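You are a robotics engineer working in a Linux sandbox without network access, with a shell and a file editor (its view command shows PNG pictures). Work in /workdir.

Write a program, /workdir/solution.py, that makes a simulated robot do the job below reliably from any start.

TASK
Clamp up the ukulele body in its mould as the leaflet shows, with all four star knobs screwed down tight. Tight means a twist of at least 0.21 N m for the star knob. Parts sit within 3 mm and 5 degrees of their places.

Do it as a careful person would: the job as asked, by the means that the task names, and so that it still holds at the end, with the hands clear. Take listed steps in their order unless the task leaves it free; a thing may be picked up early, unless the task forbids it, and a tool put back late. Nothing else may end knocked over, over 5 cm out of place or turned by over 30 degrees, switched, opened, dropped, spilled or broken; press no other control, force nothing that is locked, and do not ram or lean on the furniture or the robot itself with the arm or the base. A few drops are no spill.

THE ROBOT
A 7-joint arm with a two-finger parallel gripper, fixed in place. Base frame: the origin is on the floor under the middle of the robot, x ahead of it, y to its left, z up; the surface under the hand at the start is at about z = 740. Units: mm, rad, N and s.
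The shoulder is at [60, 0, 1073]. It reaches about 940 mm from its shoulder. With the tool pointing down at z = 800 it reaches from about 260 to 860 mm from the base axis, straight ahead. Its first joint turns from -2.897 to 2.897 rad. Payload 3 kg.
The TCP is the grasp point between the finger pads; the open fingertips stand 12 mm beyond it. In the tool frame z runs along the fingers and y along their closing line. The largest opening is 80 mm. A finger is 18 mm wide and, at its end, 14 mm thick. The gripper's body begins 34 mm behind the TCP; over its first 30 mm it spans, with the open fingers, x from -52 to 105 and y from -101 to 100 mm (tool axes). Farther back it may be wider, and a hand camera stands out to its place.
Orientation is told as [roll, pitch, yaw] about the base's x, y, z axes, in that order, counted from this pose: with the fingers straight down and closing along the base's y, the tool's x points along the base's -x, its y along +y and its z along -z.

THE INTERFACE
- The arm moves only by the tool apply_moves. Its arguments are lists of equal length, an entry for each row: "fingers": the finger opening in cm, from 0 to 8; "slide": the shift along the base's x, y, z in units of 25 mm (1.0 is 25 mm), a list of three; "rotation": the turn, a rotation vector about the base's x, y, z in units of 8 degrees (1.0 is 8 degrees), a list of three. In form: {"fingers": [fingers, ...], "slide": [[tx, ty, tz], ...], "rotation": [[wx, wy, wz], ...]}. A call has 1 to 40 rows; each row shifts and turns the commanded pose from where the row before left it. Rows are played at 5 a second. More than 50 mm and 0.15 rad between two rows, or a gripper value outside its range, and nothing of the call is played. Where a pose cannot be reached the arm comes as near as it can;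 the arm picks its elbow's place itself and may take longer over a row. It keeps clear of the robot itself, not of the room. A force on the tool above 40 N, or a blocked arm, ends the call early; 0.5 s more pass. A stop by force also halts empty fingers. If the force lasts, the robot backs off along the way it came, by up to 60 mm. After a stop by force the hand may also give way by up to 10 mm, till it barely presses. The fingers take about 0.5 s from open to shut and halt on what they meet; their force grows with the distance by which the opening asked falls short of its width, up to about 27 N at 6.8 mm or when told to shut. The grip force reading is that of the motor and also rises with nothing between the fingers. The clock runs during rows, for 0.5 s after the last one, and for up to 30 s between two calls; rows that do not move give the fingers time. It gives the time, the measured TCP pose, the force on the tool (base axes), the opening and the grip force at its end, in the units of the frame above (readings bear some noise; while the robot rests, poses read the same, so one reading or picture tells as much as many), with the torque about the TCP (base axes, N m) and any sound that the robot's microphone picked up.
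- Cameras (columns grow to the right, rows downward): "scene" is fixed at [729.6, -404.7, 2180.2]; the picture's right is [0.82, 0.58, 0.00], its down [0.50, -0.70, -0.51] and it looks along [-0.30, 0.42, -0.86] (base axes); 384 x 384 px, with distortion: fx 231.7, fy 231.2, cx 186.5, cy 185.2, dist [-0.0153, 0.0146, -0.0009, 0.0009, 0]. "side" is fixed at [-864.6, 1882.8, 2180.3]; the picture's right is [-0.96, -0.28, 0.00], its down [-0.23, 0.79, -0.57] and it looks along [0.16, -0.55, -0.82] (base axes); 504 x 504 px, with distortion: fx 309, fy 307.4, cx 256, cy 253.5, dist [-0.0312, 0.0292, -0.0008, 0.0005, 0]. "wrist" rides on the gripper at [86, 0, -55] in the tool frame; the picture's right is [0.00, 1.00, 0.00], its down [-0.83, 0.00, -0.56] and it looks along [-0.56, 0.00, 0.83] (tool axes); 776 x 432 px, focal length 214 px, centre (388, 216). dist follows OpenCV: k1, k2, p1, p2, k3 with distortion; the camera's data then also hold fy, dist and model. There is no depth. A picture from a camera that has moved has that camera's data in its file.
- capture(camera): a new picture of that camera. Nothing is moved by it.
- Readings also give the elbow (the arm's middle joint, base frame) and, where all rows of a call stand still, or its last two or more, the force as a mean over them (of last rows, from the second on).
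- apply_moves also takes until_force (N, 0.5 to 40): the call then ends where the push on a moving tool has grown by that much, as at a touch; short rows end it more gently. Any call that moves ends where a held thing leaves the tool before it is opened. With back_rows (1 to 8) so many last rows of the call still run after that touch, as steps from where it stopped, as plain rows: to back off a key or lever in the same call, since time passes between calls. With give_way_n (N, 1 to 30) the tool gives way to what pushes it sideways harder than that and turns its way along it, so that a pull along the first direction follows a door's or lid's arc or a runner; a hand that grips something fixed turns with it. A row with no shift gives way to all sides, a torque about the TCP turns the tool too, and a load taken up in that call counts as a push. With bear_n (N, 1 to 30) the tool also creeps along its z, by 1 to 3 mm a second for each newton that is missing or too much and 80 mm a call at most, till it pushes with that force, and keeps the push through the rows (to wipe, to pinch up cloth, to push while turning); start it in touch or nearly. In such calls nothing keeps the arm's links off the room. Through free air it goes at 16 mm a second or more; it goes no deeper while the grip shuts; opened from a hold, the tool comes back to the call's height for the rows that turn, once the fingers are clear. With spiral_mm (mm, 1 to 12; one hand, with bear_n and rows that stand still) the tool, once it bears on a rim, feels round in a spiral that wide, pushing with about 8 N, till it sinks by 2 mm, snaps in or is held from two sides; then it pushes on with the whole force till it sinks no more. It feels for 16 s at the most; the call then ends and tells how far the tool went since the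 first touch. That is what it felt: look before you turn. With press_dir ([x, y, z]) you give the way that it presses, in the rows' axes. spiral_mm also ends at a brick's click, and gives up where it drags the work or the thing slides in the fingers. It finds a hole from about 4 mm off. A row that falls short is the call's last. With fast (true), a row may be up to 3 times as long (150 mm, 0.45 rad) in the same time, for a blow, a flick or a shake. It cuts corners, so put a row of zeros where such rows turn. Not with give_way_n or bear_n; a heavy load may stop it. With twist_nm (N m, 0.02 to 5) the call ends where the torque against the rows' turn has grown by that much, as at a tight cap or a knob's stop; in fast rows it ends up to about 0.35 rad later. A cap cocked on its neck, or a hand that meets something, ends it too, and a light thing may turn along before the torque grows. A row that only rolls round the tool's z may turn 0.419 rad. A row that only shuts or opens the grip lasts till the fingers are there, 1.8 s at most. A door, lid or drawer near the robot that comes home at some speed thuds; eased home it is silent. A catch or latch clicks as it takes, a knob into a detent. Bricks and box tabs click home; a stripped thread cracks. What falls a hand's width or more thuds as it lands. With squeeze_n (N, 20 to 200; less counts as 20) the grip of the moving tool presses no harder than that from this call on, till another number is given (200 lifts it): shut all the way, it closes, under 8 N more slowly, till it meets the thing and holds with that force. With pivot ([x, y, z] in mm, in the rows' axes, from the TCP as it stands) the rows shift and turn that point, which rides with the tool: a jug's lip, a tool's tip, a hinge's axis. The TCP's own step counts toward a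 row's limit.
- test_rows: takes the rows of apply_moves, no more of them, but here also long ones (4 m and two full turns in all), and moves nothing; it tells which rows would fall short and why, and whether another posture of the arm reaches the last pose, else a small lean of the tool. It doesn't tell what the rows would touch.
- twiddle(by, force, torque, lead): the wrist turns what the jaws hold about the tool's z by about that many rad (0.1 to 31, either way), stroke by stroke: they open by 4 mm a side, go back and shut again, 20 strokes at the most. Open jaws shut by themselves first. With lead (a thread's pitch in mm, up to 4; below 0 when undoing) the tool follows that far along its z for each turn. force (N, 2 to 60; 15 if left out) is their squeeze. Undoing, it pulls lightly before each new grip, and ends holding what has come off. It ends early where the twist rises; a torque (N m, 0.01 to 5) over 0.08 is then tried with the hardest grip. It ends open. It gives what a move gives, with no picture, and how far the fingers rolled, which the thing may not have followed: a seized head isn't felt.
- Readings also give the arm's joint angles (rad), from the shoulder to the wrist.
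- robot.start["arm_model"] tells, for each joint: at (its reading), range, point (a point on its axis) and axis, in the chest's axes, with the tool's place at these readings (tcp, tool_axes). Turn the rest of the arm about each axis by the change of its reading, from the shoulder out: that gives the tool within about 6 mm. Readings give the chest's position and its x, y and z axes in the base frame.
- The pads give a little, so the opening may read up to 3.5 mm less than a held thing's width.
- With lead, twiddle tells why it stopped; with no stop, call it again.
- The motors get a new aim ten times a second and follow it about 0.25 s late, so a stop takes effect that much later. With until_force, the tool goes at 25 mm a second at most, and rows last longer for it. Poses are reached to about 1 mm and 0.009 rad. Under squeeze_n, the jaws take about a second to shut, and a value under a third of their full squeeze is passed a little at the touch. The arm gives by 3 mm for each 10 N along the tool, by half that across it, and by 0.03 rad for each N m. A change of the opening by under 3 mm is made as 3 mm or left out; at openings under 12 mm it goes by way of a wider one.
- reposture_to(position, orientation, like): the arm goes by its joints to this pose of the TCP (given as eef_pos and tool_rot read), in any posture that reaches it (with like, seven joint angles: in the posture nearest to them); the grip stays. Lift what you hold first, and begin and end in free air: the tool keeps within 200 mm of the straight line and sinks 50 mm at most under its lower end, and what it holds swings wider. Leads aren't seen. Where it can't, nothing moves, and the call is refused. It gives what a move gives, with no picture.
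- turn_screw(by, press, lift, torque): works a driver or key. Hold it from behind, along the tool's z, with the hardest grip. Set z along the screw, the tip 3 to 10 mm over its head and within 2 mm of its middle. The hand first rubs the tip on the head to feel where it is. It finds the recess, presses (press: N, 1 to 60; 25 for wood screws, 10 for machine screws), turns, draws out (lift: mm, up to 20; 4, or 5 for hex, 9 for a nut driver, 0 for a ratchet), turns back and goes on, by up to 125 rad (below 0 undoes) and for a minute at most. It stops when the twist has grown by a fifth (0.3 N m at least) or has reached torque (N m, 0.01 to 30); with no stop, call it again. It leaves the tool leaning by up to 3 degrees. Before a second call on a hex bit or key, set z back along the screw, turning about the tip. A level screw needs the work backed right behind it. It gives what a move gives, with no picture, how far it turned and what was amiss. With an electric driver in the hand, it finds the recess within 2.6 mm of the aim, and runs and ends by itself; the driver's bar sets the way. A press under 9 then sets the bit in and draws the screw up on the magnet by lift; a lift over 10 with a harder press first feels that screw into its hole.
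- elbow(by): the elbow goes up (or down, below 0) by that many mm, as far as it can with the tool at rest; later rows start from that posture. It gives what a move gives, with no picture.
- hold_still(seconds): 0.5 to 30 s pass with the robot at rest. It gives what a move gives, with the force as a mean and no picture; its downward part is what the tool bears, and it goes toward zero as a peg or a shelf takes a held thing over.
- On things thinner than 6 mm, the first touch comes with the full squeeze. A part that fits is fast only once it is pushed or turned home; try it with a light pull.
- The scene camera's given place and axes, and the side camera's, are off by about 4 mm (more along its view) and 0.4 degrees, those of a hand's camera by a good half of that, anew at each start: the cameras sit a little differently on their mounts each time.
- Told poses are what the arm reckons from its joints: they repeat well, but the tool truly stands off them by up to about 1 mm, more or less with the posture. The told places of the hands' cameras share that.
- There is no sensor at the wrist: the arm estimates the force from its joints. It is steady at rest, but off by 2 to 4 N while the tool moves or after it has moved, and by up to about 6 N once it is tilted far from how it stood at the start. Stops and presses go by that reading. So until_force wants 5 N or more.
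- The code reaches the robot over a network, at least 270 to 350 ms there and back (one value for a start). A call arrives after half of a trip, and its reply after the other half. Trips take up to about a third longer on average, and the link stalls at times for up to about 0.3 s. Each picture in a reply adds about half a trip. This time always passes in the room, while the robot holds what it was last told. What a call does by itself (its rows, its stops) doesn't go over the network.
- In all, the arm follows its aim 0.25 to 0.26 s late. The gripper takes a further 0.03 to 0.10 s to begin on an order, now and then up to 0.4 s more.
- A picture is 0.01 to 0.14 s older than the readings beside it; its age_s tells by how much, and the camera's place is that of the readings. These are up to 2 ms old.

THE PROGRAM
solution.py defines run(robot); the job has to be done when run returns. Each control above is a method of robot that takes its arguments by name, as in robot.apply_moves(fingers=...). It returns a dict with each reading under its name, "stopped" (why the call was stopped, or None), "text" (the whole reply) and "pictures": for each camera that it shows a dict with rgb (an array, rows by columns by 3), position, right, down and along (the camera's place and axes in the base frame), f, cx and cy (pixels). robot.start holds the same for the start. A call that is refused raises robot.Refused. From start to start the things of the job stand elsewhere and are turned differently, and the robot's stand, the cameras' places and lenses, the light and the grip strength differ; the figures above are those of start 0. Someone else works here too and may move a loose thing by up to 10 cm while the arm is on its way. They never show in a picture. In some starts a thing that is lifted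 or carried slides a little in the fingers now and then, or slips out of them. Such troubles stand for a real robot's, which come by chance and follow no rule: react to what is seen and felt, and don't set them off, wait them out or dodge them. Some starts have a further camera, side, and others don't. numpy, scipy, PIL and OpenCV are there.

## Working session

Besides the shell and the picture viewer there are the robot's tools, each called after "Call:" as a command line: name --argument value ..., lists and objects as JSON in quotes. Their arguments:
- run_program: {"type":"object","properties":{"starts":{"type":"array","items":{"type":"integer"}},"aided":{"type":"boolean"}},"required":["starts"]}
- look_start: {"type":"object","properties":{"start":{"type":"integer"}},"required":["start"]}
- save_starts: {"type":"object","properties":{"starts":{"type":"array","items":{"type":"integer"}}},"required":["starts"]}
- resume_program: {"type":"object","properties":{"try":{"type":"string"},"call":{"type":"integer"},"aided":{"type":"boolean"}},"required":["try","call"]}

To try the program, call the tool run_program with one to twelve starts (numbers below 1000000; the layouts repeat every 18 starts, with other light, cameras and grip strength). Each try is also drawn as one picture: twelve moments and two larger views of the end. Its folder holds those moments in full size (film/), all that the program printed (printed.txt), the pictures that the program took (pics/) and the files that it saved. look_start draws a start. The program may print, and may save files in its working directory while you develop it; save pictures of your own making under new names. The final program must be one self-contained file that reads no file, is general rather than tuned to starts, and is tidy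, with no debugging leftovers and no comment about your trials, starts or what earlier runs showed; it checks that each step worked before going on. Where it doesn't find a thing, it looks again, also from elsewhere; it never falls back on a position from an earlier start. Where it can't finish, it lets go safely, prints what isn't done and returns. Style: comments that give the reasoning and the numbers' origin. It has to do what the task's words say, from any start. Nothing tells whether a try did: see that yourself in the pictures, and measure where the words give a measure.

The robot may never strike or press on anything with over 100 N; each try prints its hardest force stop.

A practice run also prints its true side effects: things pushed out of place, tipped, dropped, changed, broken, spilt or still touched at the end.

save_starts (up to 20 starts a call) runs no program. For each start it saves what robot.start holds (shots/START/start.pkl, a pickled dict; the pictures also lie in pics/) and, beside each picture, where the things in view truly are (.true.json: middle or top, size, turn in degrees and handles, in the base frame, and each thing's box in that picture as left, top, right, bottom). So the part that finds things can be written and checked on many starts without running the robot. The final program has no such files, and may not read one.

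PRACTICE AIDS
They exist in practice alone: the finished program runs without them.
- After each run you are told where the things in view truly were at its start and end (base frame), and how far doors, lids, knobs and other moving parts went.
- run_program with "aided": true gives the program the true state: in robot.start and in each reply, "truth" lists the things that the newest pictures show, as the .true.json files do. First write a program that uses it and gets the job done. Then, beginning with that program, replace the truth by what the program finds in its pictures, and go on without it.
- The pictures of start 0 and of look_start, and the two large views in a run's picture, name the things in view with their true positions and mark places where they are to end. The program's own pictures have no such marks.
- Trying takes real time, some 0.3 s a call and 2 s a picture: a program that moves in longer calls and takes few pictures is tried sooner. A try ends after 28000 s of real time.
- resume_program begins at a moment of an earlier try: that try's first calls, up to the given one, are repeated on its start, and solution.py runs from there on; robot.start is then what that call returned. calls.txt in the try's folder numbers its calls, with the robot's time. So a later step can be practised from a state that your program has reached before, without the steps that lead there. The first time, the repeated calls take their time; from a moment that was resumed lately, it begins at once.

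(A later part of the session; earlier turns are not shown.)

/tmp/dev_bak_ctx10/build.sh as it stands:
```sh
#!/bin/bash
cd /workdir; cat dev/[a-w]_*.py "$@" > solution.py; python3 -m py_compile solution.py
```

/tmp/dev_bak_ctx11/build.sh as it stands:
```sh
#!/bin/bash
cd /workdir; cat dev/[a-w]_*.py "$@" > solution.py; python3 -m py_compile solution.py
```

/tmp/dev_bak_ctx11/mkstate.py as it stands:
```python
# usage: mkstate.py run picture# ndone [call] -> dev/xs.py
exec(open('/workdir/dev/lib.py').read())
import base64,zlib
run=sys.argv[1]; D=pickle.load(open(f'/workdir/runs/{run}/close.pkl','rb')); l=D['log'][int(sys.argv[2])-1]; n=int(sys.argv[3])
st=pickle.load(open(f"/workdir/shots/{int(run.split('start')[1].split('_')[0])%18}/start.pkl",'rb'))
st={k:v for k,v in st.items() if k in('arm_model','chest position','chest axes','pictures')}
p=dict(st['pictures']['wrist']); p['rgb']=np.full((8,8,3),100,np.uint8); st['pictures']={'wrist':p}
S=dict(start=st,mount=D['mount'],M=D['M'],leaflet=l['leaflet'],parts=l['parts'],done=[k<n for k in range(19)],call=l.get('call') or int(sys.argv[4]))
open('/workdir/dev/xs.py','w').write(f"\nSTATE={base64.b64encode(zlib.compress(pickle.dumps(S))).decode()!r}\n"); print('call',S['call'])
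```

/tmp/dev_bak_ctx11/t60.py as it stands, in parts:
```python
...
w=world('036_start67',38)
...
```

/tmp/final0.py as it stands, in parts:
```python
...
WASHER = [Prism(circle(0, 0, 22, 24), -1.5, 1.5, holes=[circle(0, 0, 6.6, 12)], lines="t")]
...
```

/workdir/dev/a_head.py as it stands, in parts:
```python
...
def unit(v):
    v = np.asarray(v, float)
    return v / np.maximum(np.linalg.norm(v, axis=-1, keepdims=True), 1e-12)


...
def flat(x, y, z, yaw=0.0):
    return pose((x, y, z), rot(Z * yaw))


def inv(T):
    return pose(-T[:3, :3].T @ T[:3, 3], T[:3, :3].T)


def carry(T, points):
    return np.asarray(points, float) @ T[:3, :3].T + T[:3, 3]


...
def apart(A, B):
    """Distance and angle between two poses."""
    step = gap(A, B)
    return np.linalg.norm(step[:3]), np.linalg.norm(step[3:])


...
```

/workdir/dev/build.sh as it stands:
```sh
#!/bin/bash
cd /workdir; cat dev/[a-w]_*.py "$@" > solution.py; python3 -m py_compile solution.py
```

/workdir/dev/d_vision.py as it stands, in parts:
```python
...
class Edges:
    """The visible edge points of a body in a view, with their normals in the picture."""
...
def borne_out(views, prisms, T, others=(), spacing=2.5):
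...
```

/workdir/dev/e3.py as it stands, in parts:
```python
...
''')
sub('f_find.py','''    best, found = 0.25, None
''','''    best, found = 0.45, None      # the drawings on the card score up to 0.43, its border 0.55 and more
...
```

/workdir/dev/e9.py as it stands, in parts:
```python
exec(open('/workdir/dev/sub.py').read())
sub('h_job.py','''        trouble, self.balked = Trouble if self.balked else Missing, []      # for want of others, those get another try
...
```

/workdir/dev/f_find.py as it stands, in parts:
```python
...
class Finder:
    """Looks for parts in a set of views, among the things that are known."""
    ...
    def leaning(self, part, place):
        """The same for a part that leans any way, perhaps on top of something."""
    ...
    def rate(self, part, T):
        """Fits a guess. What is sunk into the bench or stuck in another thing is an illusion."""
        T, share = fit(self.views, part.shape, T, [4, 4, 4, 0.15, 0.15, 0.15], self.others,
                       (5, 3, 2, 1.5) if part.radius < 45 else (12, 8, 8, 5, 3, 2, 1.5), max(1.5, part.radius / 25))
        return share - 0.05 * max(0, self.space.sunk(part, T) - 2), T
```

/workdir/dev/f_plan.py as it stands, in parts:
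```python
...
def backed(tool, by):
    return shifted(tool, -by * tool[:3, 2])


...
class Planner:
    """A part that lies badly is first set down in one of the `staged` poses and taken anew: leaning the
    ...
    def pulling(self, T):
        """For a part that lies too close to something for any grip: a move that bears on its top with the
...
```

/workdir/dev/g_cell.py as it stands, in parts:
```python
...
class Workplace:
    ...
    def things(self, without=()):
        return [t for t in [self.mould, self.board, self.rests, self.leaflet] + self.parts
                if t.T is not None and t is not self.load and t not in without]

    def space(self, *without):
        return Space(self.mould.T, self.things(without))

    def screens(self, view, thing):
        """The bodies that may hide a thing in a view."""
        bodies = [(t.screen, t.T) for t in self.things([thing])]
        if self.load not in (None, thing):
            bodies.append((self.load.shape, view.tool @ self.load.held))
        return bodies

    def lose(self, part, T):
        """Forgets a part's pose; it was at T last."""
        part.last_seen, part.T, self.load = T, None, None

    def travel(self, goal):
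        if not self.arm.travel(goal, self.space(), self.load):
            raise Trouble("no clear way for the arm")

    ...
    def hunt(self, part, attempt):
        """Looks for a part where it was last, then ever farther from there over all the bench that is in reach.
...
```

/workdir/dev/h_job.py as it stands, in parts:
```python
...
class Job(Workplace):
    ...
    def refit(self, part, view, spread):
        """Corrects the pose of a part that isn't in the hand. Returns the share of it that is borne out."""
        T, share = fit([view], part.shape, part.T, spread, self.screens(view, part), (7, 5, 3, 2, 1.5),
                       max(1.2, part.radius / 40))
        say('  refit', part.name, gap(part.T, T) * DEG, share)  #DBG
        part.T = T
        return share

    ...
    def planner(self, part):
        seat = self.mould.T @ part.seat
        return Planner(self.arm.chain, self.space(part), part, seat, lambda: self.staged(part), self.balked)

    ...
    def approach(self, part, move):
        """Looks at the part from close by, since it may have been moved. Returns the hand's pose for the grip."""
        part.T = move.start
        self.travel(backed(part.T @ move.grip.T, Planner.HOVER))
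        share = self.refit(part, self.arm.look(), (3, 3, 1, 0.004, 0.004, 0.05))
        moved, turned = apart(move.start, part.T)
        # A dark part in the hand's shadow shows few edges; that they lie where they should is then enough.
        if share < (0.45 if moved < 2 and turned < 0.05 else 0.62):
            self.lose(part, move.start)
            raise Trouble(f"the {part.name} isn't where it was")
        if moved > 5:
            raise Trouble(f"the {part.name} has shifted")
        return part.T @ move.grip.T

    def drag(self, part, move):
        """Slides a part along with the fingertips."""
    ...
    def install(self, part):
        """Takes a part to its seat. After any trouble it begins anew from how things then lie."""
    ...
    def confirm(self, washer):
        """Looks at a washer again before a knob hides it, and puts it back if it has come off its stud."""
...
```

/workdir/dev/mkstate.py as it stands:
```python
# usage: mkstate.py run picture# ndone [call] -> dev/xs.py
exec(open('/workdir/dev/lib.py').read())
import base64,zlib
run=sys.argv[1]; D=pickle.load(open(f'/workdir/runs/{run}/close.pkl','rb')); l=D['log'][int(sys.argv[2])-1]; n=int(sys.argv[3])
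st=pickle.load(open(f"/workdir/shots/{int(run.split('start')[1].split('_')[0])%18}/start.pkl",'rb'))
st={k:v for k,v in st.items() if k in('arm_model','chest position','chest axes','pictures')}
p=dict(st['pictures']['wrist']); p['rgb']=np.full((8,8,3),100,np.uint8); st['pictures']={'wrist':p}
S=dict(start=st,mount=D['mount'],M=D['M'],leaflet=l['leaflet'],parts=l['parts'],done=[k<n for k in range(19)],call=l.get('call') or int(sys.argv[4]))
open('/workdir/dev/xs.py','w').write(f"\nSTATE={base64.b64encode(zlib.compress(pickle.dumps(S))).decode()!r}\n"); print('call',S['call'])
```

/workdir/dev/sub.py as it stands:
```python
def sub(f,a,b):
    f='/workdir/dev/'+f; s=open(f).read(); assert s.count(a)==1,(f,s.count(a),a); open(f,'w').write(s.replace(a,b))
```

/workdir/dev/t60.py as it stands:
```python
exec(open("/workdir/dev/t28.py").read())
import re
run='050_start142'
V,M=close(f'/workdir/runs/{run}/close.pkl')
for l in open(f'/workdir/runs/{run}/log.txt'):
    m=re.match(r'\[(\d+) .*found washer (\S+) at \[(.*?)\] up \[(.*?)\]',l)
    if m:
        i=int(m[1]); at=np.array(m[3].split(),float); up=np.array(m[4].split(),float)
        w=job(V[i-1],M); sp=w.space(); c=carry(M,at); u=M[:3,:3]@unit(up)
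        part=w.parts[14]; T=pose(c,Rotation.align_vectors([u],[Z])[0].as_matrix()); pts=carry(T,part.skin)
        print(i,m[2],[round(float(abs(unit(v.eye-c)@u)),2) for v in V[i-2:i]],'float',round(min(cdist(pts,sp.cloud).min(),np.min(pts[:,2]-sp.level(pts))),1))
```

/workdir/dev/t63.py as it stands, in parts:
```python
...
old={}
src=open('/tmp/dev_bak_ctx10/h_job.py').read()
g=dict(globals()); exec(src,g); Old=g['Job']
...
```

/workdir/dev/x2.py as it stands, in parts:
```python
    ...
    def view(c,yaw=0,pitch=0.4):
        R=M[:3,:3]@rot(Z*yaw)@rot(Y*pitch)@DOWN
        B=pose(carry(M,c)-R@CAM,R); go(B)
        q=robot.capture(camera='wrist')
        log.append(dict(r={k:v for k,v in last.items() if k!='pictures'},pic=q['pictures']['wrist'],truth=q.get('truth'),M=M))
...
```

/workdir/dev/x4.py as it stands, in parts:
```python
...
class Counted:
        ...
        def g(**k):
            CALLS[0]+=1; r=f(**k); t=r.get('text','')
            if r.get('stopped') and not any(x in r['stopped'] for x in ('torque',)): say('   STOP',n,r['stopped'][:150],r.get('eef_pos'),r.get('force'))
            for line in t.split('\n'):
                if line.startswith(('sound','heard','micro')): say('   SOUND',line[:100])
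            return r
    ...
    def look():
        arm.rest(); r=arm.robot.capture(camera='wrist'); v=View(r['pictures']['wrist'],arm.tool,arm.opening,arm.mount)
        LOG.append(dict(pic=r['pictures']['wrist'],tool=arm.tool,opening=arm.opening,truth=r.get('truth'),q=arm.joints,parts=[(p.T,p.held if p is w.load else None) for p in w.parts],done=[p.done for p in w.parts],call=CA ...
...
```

```bash
cd /workdir; python3 - <<'P'
exec(open('/workdir/dev/sub.py').read())
sub('f_find.py','''max(1.5, part.radius / 25))
        return share''','''max(1.5, part.radius / 25))
        if part.shape is WASHER:      # seen within 20 degrees of edge on, any straight line would suit it
            views = [view for view in self.views if abs(unit(carry(inv(T), view.eye))[2]) > 0.35]
            share = borne_out(views, WASHER, T, self.others, 1.5)
        return share''')
P
cat >> dev/t60.py <<'P'
        part.T=None; F=Finder(V[i-2:i],w.things(),w.space()); print('    ',[round(float(g[0]),2) for g in sorted(F.leaning(part,c),key=lambda g:-g[0])[:3]])
P
python3 dev/t60.py | paste - - ; python3 dev/mkstate.py 045_start142 85 14; grep -n "^\[8[3-7] " runs/045_start142/log.txt | cut -c1-150
```

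```text
9 0.89 [0.17, 0.25] float 0.6	     [0.4, 0.38, 0.33]
14 0.74 [0.17, 0.28] float 1.2	     [0.51, 0.34, 0.32]
19 0.78 [0.22, 0.41] float 8.9	     [0.4, 0.36, 0.35]
25 0.78 [0.09, 0.12] float 3.7	     [0.68, 0.32, 0.0]
31 0.8 [0.11, 0.02] float 14.0	     [0.33, 0.0, 0.0]
37 0.73 [0.02, 0.19] float 1.6	     [0.44, 0.28, 0.0]
42 0.74 [0.11, 0.15] float 1.6	     [0.65, 0.56, 0.3]
52 0.76 [0.04, 0.17] float 1.3	     [0.56, 0.44, 0.35]
59 0.78 [0.11, 0.37] float 1.3	     [0.5, 0.39, 0.0]
66 0.82 [0.07, 0.14] float 1.4	     [0.63, 0.57, 0.41]
73 0.76 [0.04, 0.13] float 1.6	     [0.72, 0.71, 0.4]
80 0.82 [0.07, 0.23] float 1.4	     [0.68, 0.66, 0.65]
85 0.76 [0.13, 0.15] float 0.8	     [0.7, 0.56, 0.44]
91 0.8 [0.01, 0.39] float 16.3	     [0.48, 0.25, 0.0]
99 0.84 [0.13, 0.39] float 6.4	     [0.38, 0.33, 0.24]
105 0.83 [0.05, 0.46] float 4.1	     [0.61, 0.56, 0.53]
111 0.77 [0.15, 0.05] float 16.6	     [0.41, 0.36, 0.27]
117 0.77 [0.02, 0.19] float 1.5	     [0.65, 0.3, 0.0]
124 0.76 [0.0, 0.04] float 1.7	     [0.62, 0.58, 0.48]
129 0.84 [0.05, 0.4] float 11.2	     [0.6, 0.0, 0.0]
call 373
184:[84 c370 1130s] guesses [('wash', 0.92), ('wash', 0.58), ('wash', 0.4), ('wash', 0.36), ('wash', 0.33), ('wash', 0.31), ('wash', 0.05)]
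185:[84 c370 1130s] found washer 0.92 at [ 25.9 162.8 754.2] up [-0. -0.  1.] x [ 1.  0. -0.]
186:[84 c370 1133s] ends []
187:[84 c370 1133s] TROUBLE can't get a grip on the washer 80.0 [  3.88 126.59 918.6 ] 138, 2.375, 0.127, 0.862, 0.482] | elbow: [160.0, 39.0, 1382.0]
188:[84 c370 1133s] hunt washer 0 [ 25.92 162.85 798.2 ]
189:[87 c379 1148s] guesses [('wash', 0.95), ('wash', 0.95), ('wash', 0.49), ('wash', 0.47), ('wash', 0.38), ('wash', 0.33), ('wash', 0.26)]
190:[87 c379 1148s] found washer 0.95 at [ 26.2 163.3 754.2] up [-0. -0.  1.] x [ 1.  0. -0.]
191:[87 c379 1151s] ends []
192:[87 c379 1151s] TROUBLE can't get a grip on the washer 80.0 [ 19.   159.58 918.7 ] .188, 2.26, 0.033, 0.916, 0.262] | elbow: [180.9, 50.9, 1372.1]
193:[87 c379 1151s] hunt washer 0 [ 26.19 163.3  798.2 ]
```

```bash
cd /workdir; python3 dev/mkstate.py 045_start142 84 14; cat > dev/x12.py <<'P'

def main(w):
    w.parts[14].last_seen=w.mould.T@flat(26,163,754)
    for p in w.parts[:15]: w.install(p)
    for p in w.parts[11:15]: w.confirm(p)
P
dev/build.sh dev/x4.py dev/xs.py dev/x12.py
```

```text
call 370
```

Call:
resume_program --try "045_start142" --call 370

```text
start 142: the program ran to its end; ended at 1319 s after 240 calls; force stops 0; side effects: none; picture: runs/051_start142/film.png
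truly, at the start (base frame, mm): bent side middle [477.0, -272.0, 778.0], turned -180.0 degrees; bent side middle [477.0, -158.0, 778.0], turned -180.0 degrees; neck block middle [637.0, -133.0, 778.0], turned 67.0 degrees; tail block middle [732.0, -325.0, 765.0], turned 101.0 degrees; waist spreader middle [707.0, -122.0, 765.0], turned 155.0 degrees; medium brace middle [625.0, -358.0, 766.0], turned -90.0 degrees; short brace middle [625.0, -275.0, 766.0], turned 0.0 degrees; long brace middle [445.0, -358.0, 766.0], turned -90.0 degrees; soundboard middle [510.0, 338.0, 768.0], turned 0.0 degrees; clamp bar middle [635.0, 70.0, 787.0], turned 0.0 degrees; clamp bar middle [687.0, 70.0, 787.0], turned 0.0 degrees; thick washer middle [420.0, 452.0, 764.0], turned -90.0 degrees; thick washer middle [490.0, 452.0, 764.0], turned -90.0 degrees; thick washer middle [560.0, 452.0, 764.0], turned -90.0 degrees; thick washer middle [630.0, 452.0, 764.0], turned -90.0 degrees; star knob middle [347.0, 459.0, 762.0], turned 61.0 degrees
truly, at the end (base frame, mm): bent side middle [435.0, 70.0, 787.0], turned -90.0 degrees; soundboard middle [478.0, 69.0, 813.0], turned -90.0 degrees; clamp bar middle [478.0, 127.0, 822.0], turned -90.0 degrees; clamp bar middle [479.0, -4.0, 822.0], turned -90.0 degrees; star knob middle [347.0, 459.0, 762.0], turned 61.0 degrees; body mould middle [478.0, 70.0, 800.0], turned -90.0 degrees; mould workboard middle [525.0, 70.0, 759.0], turned -90.0 degrees; care kit box right side middle [514.0, 117.0, 449.0], turned to 0.0 degrees (shut 90.0, open 0.0); mould leaflet middle [875.0, 68.0, 873.0], turned -85.0 degrees; packing board middle [625.0, 70.0, 441.0], turned -90.0 degrees
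truly, parts that move: care kit box right side turns from 90 (shut) to 0 (open) degrees: 0 at the start, 0 to 0 on the way, 0 at the end
        ~~~~^^^
  File "solution.py", line 2274, in main
    for p in w.parts[:15]: w.install(p)
                           ~~~~~~~~~^^^
  File "solution.py", line 2078, in install
    raise Stuck(f"the {part.name} can't be got into its seat")
<run_path>.Stuck: the washer can't be got into its seat
```

```bash
cd /workdir; cut -c1-170 runs/051_start142/log.txt | grep -v "guesses\|hop" | head -50
```

```text
[0 c370 1s] hunt washer 0 [ 25.88 162.99 798.2 ]
[3 c379 11s] found washer 0.93 at [ 26.1 163.3 754.2] up [-0.  0.  1.] x [ 1.  0. -0.]
[3 c379 13s] plan washer stops 0 cost 12.62 grip [ 0.76  0.   12.54] [0. 1. 0.] tilt [8. 8.]
[4 c382 17s]   refit washer [0. 0. 0. 0. 0. 0.] 0.0
[4 c382 17s] TROUBLE the washer isn't where it was 30.4 [ 26.1  171.48 816.3 ] 2, 2.307, -0.389, 0.564, -0.747] | elbow: [240.1, 70.0, 1336.0] | chest position: [0.1, 0.0
[4 c382 17s] hunt washer 0 [ 26.28 163.18 798.2 ]
[7 c391 27s] found washer 0.95 at [ 26.4 163.2 754.2] up [ 0. -0.  1.] x [-0.03  1.    0.  ]
[7 c391 28s] ends []
[7 c391 31s] plan washer stops pulling cost 0 grip [ 6.88 -2.11 13.94] [ 0.29  0.96 -0.  ] tilt [6. 6.]
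[8 c394 36s]   refit washer [0. 0. 0. 0. 0. 0.] 0.0
[8 c394 36s] TROUBLE the washer isn't where it was 0.0 [ 30.1  175.58 818.8 ] 9, 2.288, -0.302, 0.576, -0.562] | elbow: [242.3, 70.1, 1335.0] | chest position: [0.1, 0.0,
[8 c394 36s] hunt washer 0 [ 26.44 163.21 798.2 ]
[11 c403 47s] found washer 0.95 at [ 26.3 163.3 754.2] up [0. 0. 1.] x [-0.05  1.    0.  ]
[11 c403 48s] ends []
[11 c403 51s] plan washer stops pulling cost 0 grip [ 6.84 -2.25 13.94] [ 0.31  0.95 -0.  ] tilt [6. 6.]
[12 c406 56s]   refit washer [0. 0. 0. 0. 0. 0.] 0.0
[12 c406 56s] TROUBLE the washer isn't where it was 0.0 [ 29.7  175.78 818.3 ] 7, 2.293, -0.305, 0.564, -0.559] | elbow: [241.9, 67.9, 1335.9] | chest position: [0.1, 0.0
[12 c406 56s] hunt washer 0 [ 26.31 163.32 798.2 ]
[15 c415 67s] found washer 0.95 at [ 25.9 163.2 754.2] up [-0.  0.  1.] x [ 1.  0. -0.]
[15 c415 68s] plan washer stops 0 cost 12.62 grip [ 0.76  0.   12.54] [0. 1. 0.] tilt [8. 8.]
[16 c418 73s]   refit washer [0. 0. 0. 0. 0. 0.] 0.0
[16 c418 73s] TROUBLE the washer isn't where it was 30.4 [ 25.4  172.18 815.9 ] 9, 2.314, -0.396, 0.552, -0.737] | elbow: [239.1, 72.2, 1337.0] | chest position: [0.1, 0.
[16 c418 73s] hunt washer 0 [ 26.05 163.08 798.2 ]
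[19 c427 84s] found washer 0.91 at [ 26.2 163.5 754.2] up [-0.  0.  1.] x [ 1. -0. -0.]
[19 c427 85s] plan washer stops 0 cost 12.62 grip [ 0.76  0.   12.54] [0. 1. 0.] tilt [8. 8.]
[20 c430 89s]   refit washer [0. 0. 0. 0. 0. 0.] 0.0
[20 c430 89s] TROUBLE the washer isn't where it was 30.4 [ 26.7  171.28 816.1 ] 7, 2.306, -0.394, 0.564, -0.738] | elbow: [240.0, 70.0, 1336.2] | chest position: [0.1, 0.
[20 c430 89s] hunt washer 0 [ 26.29 163.4  798.2 ]
[23 c439 100s] found washer 0.95 at [ 26.1 163.4 754.2] up [ 0. -0.  1.] x [ 1.   -0.01  0.  ]
[23 c439 101s] plan washer stops 0 cost 12.62 grip [ 0.76  0.   12.54] [0. 1. 0.] tilt [8. 8.]
[24 c442 105s]   refit washer [0. 0. 0. 0. 0. 0.] 0.0
[24 c442 105s] TROUBLE the washer isn't where it was 30.4 [ 26.7  171.38 816.  ] 6, 2.306, -0.401, 0.565, -0.717] | elbow: [240.9, 69.0, 1336.0] | chest position: [0.1, 0
[24 c442 105s] hunt washer 0 [ 26.24 163.31 798.2 ]
[27 c451 115s] found washer 0.95 at [ 26.2 163.1 754.2] up [0. 0. 1.] x [0. 1. 0.]
[27 c451 117s] plan washer stops 0 cost 12.62 grip [ 0.76  0.   12.54] [0. 1. 0.] tilt [8. 8.]
[28 c454 126s]   refit washer [0. 0. 0. 0. 0. 0.] 0.0
[28 c454 126s] TROUBLE the washer isn't where it was 29.9 [ 26.7  170.28 816.4 ] 4, 2.304, -0.408, 0.572, -0.726] | elbow: [240.9, 68.1, 1336.0] | chest position: [0.1, 0
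[28 c454 126s] hunt washer 0 [ 26.24 163.1  798.2 ]
[31 c463 137s] found washer 0.95 at [ 26.1 163.3 754.2] up [-0.  0.  1.] x [ 1.   -0.01 -0.  ]
[31 c463 139s] plan washer stops 0 cost 12.62 grip [ 0.76  0.   12.54] [0. 1. 0.] tilt [8. 8.]
[32 c466 143s]   refit washer [0. 0. 0. 0. 0. 0.] 0.0
[32 c466 143s] TROUBLE the washer isn't where it was 29.7 [ 27.2  171.98 816.1 ] 5, 2.302, -0.412, 0.569, -0.716] | elbow: [242.0, 67.0, 1336.2] | chest position: [0.1, 0
[32 c466 143s] hunt washer 0 [ 26.19 163.21 798.2 ]
[35 c475 154s] found washer 0.95 at [ 26.1 163.3 754.2] up [-0.  0.  1.] x [ 1.   -0.01 -0.  ]
[35 c475 155s] plan washer stops 0 cost 12.62 grip [ 0.76  0.   12.54] [0. 1. 0.] tilt [8. 8.]
[36 c478 160s]   refit washer [0. 0. 0. 0. 0. 0.] 0.0
[36 c478 160s] TROUBLE the washer isn't where it was 29.9 [ 26.7  171.58 816.  ] 7, 2.302, -0.414, 0.574, -0.721] | elbow: [243.1, 67.1, 1336.0] | chest position: [0.1, 0
[36 c478 160s] hunt washer 0 [ 26.25 163.21 798.2 ]
[39 c487 170s] found washer 0.95 at [ 26.2 163.1 754.2] up [0. 0. 1.] x [-0.02  1.    0.  ]
[39 c487 171s] ends []
```

```bash
cd /workdir; python3 - <<'P'
exec(open('/workdir/dev/sub.py').read())
sub('h_job.py','''        part.T = move.start
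        self.travel(backed(part.T @ move.grip.T, Planner.HOVER))
        share = self.refit(part, self.arm.look(), (3, 3, 1, 0.004, 0.004, 0.05))
        moved, turned = apart(move.start, part.T)
        # A dark part in the hand's shadow shows few edges; that they lie where they should is then enough.
        if share < (0.45 if moved < 2 and turned < 0.05 else 0.62):
            self.lose(part, move.start)
''','''        part.T, planned = move.start, move.start @ move.grip.T
        self.travel(backed(planned, Planner.HOVER))
        view = self.arm.look()
        if len(Edges(view, part.shape, part.T, self.screens(view, part), 1.2).pixels) < 15:
            return planned      # it is hidden from here, and only the fingers can tell
        share = self.refit(part, view, (3, 3, 1, 0.004, 0.004, 0.05))
        moved, turned = apart(move.start, part.T)
        # A dark part in the hand's shadow shows few edges; that they lie where they should is then enough.
        if share < (0.45 if moved < 2 and turned < 0.05 else 0.62):
            self.balked.append(planned)
            self.lose(part, move.start)
''')
P
dev/build.sh dev/x4.py dev/xs.py dev/x12.py
```

```text
(no output)
```

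Call:
resume_program --try "045_start142" --call 370

```text
start 142: the program ran to its end; ended at 853 s after 40 calls; force stops 0; side effects: none; picture: runs/052_start142/film.png
truly, at the start (base frame, mm): bent side middle [477.0, -272.0, 778.0], turned -180.0 degrees; bent side middle [477.0, -158.0, 778.0], turned -180.0 degrees; neck block middle [637.0, -133.0, 778.0], turned 67.0 degrees; tail block middle [732.0, -325.0, 765.0], turned 101.0 degrees; waist spreader middle [707.0, -122.0, 765.0], turned 155.0 degrees; medium brace middle [625.0, -358.0, 766.0], turned -90.0 degrees; short brace middle [625.0, -275.0, 766.0], turned 0.0 degrees; long brace middle [445.0, -358.0, 766.0], turned -90.0 degrees; soundboard middle [510.0, 338.0, 768.0], turned 0.0 degrees; clamp bar middle [635.0, 70.0, 787.0], turned 0.0 degrees; clamp bar middle [687.0, 70.0, 787.0], turned 0.0 degrees; thick washer middle [420.0, 452.0, 764.0], turned -90.0 degrees; thick washer middle [490.0, 452.0, 764.0], turned -90.0 degrees; thick washer middle [560.0, 452.0, 764.0], turned -90.0 degrees; thick washer middle [630.0, 452.0, 764.0], turned -90.0 degrees; star knob middle [347.0, 459.0, 762.0], turned 61.0 degrees
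truly, at the end (base frame, mm): bent side middle [521.0, 70.0, 787.0], turned -90.0 degrees; bent side middle [435.0, 70.0, 787.0], turned -90.0 degrees; waist spreader middle [479.0, 43.0, 774.0], turned 90.0 degrees; soundboard middle [478.0, 69.0, 813.0], turned -90.0 degrees; clamp bar middle [478.0, 127.0, 822.0], turned -90.0 degrees; clamp bar middle [479.0, -4.0, 822.0], turned -90.0 degrees; thick washer middle [375.0, 126.0, 832.0], turned 109.0 degrees; thick washer middle [375.0, -4.0, 832.0], turned 90.0 degrees; body mould middle [478.0, 70.0, 800.0], turned -90.0 degrees; mould workboard middle [525.0, 70.0, 759.0], turned -90.0 degrees; care kit box right side middle [514.0, 117.0, 449.0], turned to 0.0 degrees (shut 90.0, open 0.0)
truly, parts that move: care kit box right side turns from 90 (shut) to 0 (open) degrees: 0 at the start, 0 to 0 on the way, 0 at the end
```

```bash
cd /workdir; cut -c1-170 runs/052_start142/log.txt | grep -v "guesses\|hop" | head -60
```

```text
[0 c370 0s] hunt washer 0 [ 25.88 162.99 798.2 ]
[3 c379 7s] found washer 0.95 at [ 26.  163.4 754.2] up [-0.  0.  1.] x [ 1.  0. -0.]
[3 c379 8s] plan washer stops 0 cost 12.62 grip [ 0.76  0.   12.54] [0. 1. 0.] tilt [8. 8.]
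[4 c385 13s]   gripped 20.7 [-1.6 -0.4  2. ] [-0.46 -0.14 -0.14  0.21 -0.    0.21]
[5 c389 19s]   held [-0.08  0.17 -0.5 ] [-0.06 -1.57 -0.11] 0.83 20.7
[5 c389 19s]   mould [-0.19 -0.27  0.09] [0.03 0.02 0.01] 0.97
[6 c393 22s]   held [ 0.    0.14 -0.02] [ 0.11 -0.08 -0.02] 0.78 20.7
[6 c393 22s]   enter 0 None [-0.5 -1.1 -0.2] heights -4.05 -3.93 [ 0.75  0.77 11.11  0.17 -0.16  0.02]
[6 c394 22s]   down None [ 0.  -0.3 -0.1] [ 0.45  0.67  2.01  0.17 -0.16  0.07]
[7 c398 24s]   refit washer [-0.14  0.4  -0.04 -0.    0.    0.  ] 0.86
[7 c398 24s]   refit washer [-0.89 -0.18 -1.59 -0.65  0.73  0.13] 0.91
[7 c398 24s] == washer 0.86 0.91 [-0.14  0.4  -0.04 -0.    0.    0.  ] [-0.44  0.49  0.43 -0.48  0.57  0.2 ]
[8 c401 26s]   refit washer [-0.45 -0.24 -0.11 -0.    0.01  0.  ] 0.92
[9 c404 28s]   refit washer [-0.11 -0.1  -0.11 -0.    0.01  0.  ] 0.92
[10 c407 29s]   refit washer [-0.68  0.19 -0.13 -0.01  0.01  0.  ] 0.92
[11 c410 31s]   refit washer [-0.3   0.17 -0.11 -0.01  0.01  0.  ] 0.92
```

```bash
cd /workdir; cat > dev/x12.py <<'P'

def main(w):
    p=w.parts[14]; p.last_seen=w.mould.T@flat(26,163,754)
    w.hunt(p,0); m=w.planner(p).pulling(p.T); w.drag(p,m)
    for p in w.parts[:15]: w.install(p)
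P
dev/build.sh dev/x4.py dev/xs.py dev/x12.py
```

```text
(no output)
```

Call:
resume_program --try "045_start142" --call 370

```text
start 142: the program ran to its end; ended at 876 s after 45 calls; force stops 0; side effects: none; picture: runs/053_start142/film.png
truly, at the start (base frame, mm): bent side middle [477.0, -272.0, 778.0], turned -180.0 degrees; bent side middle [477.0, -158.0, 778.0], turned -180.0 degrees; neck block middle [637.0, -133.0, 778.0], turned 67.0 degrees; tail block middle [732.0, -325.0, 765.0], turned 101.0 degrees; waist spreader middle [707.0, -122.0, 765.0], turned 155.0 degrees; medium brace middle [625.0, -358.0, 766.0], turned -90.0 degrees; short brace middle [625.0, -275.0, 766.0], turned 0.0 degrees; long brace middle [445.0, -358.0, 766.0], turned -90.0 degrees; soundboard middle [510.0, 338.0, 768.0], turned 0.0 degrees; clamp bar middle [635.0, 70.0, 787.0], turned 0.0 degrees; clamp bar middle [687.0, 70.0, 787.0], turned 0.0 degrees; thick washer middle [420.0, 452.0, 764.0], turned -90.0 degrees; thick washer middle [490.0, 452.0, 764.0], turned -90.0 degrees; thick washer middle [560.0, 452.0, 764.0], turned -90.0 degrees; thick washer middle [630.0, 452.0, 764.0], turned -90.0 degrees; star knob middle [347.0, 459.0, 762.0], turned 61.0 degrees
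truly, at the end (base frame, mm): bent side middle [521.0, 70.0, 787.0], turned -90.0 degrees; bent side middle [435.0, 70.0, 787.0], turned -90.0 degrees; waist spreader middle [479.0, 43.0, 774.0], turned 90.0 degrees; soundboard middle [478.0, 69.0, 813.0], turned -90.0 degrees; clamp bar middle [478.0, 127.0, 822.0], turned -90.0 degrees; clamp bar middle [479.0, -4.0, 822.0], turned -90.0 degrees; thick washer middle [375.0, 126.0, 832.0], turned 109.0 degrees; thick washer middle [375.0, -4.0, 832.0], turned 157.0 degrees; body mould middle [478.0, 70.0, 800.0], turned -90.0 degrees; mould workboard middle [525.0, 70.0, 759.0], turned -90.0 degrees
truly, parts that move: care kit box right side turns from 90 (shut) to 0 (open) degrees: 0 at the start, 0 to 0 on the way, 0 at the end
```

```bash
cd /workdir; cut -c1-170 runs/053_start142/log.txt | grep -v "guesses\|hop" | head -60
```

```text
[0 c370 0s] hunt washer 0 [ 25.88 162.99 798.2 ]
[3 c379 7s] found washer 0.93 at [ 26.1 163.3 754.2] up [-0.  0.  1.] x [ 1.   -0.02 -0.  ]
[4 c384 14s]    STOP apply_moves stopped in row 7: the force on the tool changed by as much as was asked; the commanded pose now lies on the row's line, as far along as t
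[4 c384 14s]   touch [-0.23  0.23  2.    0.05 -0.19  0.25]
[4 c385 25s]   dragged [-2.4 -0.7  2.9] [ 0.12 -0.14 -0.54  0.01  0.11 -0.24] [ 0.29  0.71  0.18  1.87 -0.32  0.66 -0.61]
[4 c387 26s]   expected [132.4  191.72 754.2 ] [ 1.   -0.02 -0.  ]
[4 c387 26s] hunt washer 0 [132.4  191.72 752.7 ]
[7 c396 33s] found washer 0.96 at [119.6 186.6 754.2] up [-0. -0.  1.] x [ 1.   -0.03 -0.  ]
[7 c396 34s] plan washer stops 0 cost 11.21 grip [-2.34  0.   13.42] [0. 1. 0.] tilt [16. 16.]
[8 c399 36s]   refit washer [ 0.32  0.3  -0.15 -0.    0.    0.06] 0.92
[8 c402 39s]   gripped 19.6 [-0.6 -2.1  2.5] [ 0.09 -0.05  0.03 -0.44  0.    0.02]
[9 c406 45s]   held [ 0.27  0.13 -0.03] [-0.02 -2.21  0.03] 0.81 19.6
[9 c406 45s]   mould [ 0.06 -0.12 -0.12] [0.   0.03 0.06] 0.97
[10 c410 48s]   held [2.05 0.1  1.54] [ 0.06 -8.42 -0.13] 0.79 19.6
[10 c410 48s]   enter 0 None [ 0.4 -1.4 -0.4] heights -5.67 -2.46 [ 0.46 -0.05 11.05 -0.14 -8.26 -0.21]
[10 c411 50s]   down None [ 0.8 -1.2 -0.5] [ 0.75  0.38  1.48 -0.    0.1  -0.08]
[11 c415 53s]   refit washer [ 0.06  0.16 -0.05 -0.    0.    0.  ] 0.92
[11 c415 53s]   refit washer [-0.6  -0.21 -1.95  0.01  0.7   0.12] 0.91
[11 c415 53s] == washer 0.92 0.91 [ 0.06  0.16 -0.05 -0.    0.    0.  ] [ 0.15  0.17 -0.47  0.01  0.8   0.04]
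```

```bash
cd /workdir; awk 'length>120 && !/#DBG/{print FILENAME": "FNR}' dev/[a-w]_*.py; dev/build.sh dev/x4.py; cp -r dev /tmp/dev_bak_ctx12
```

```text
(no output)
```

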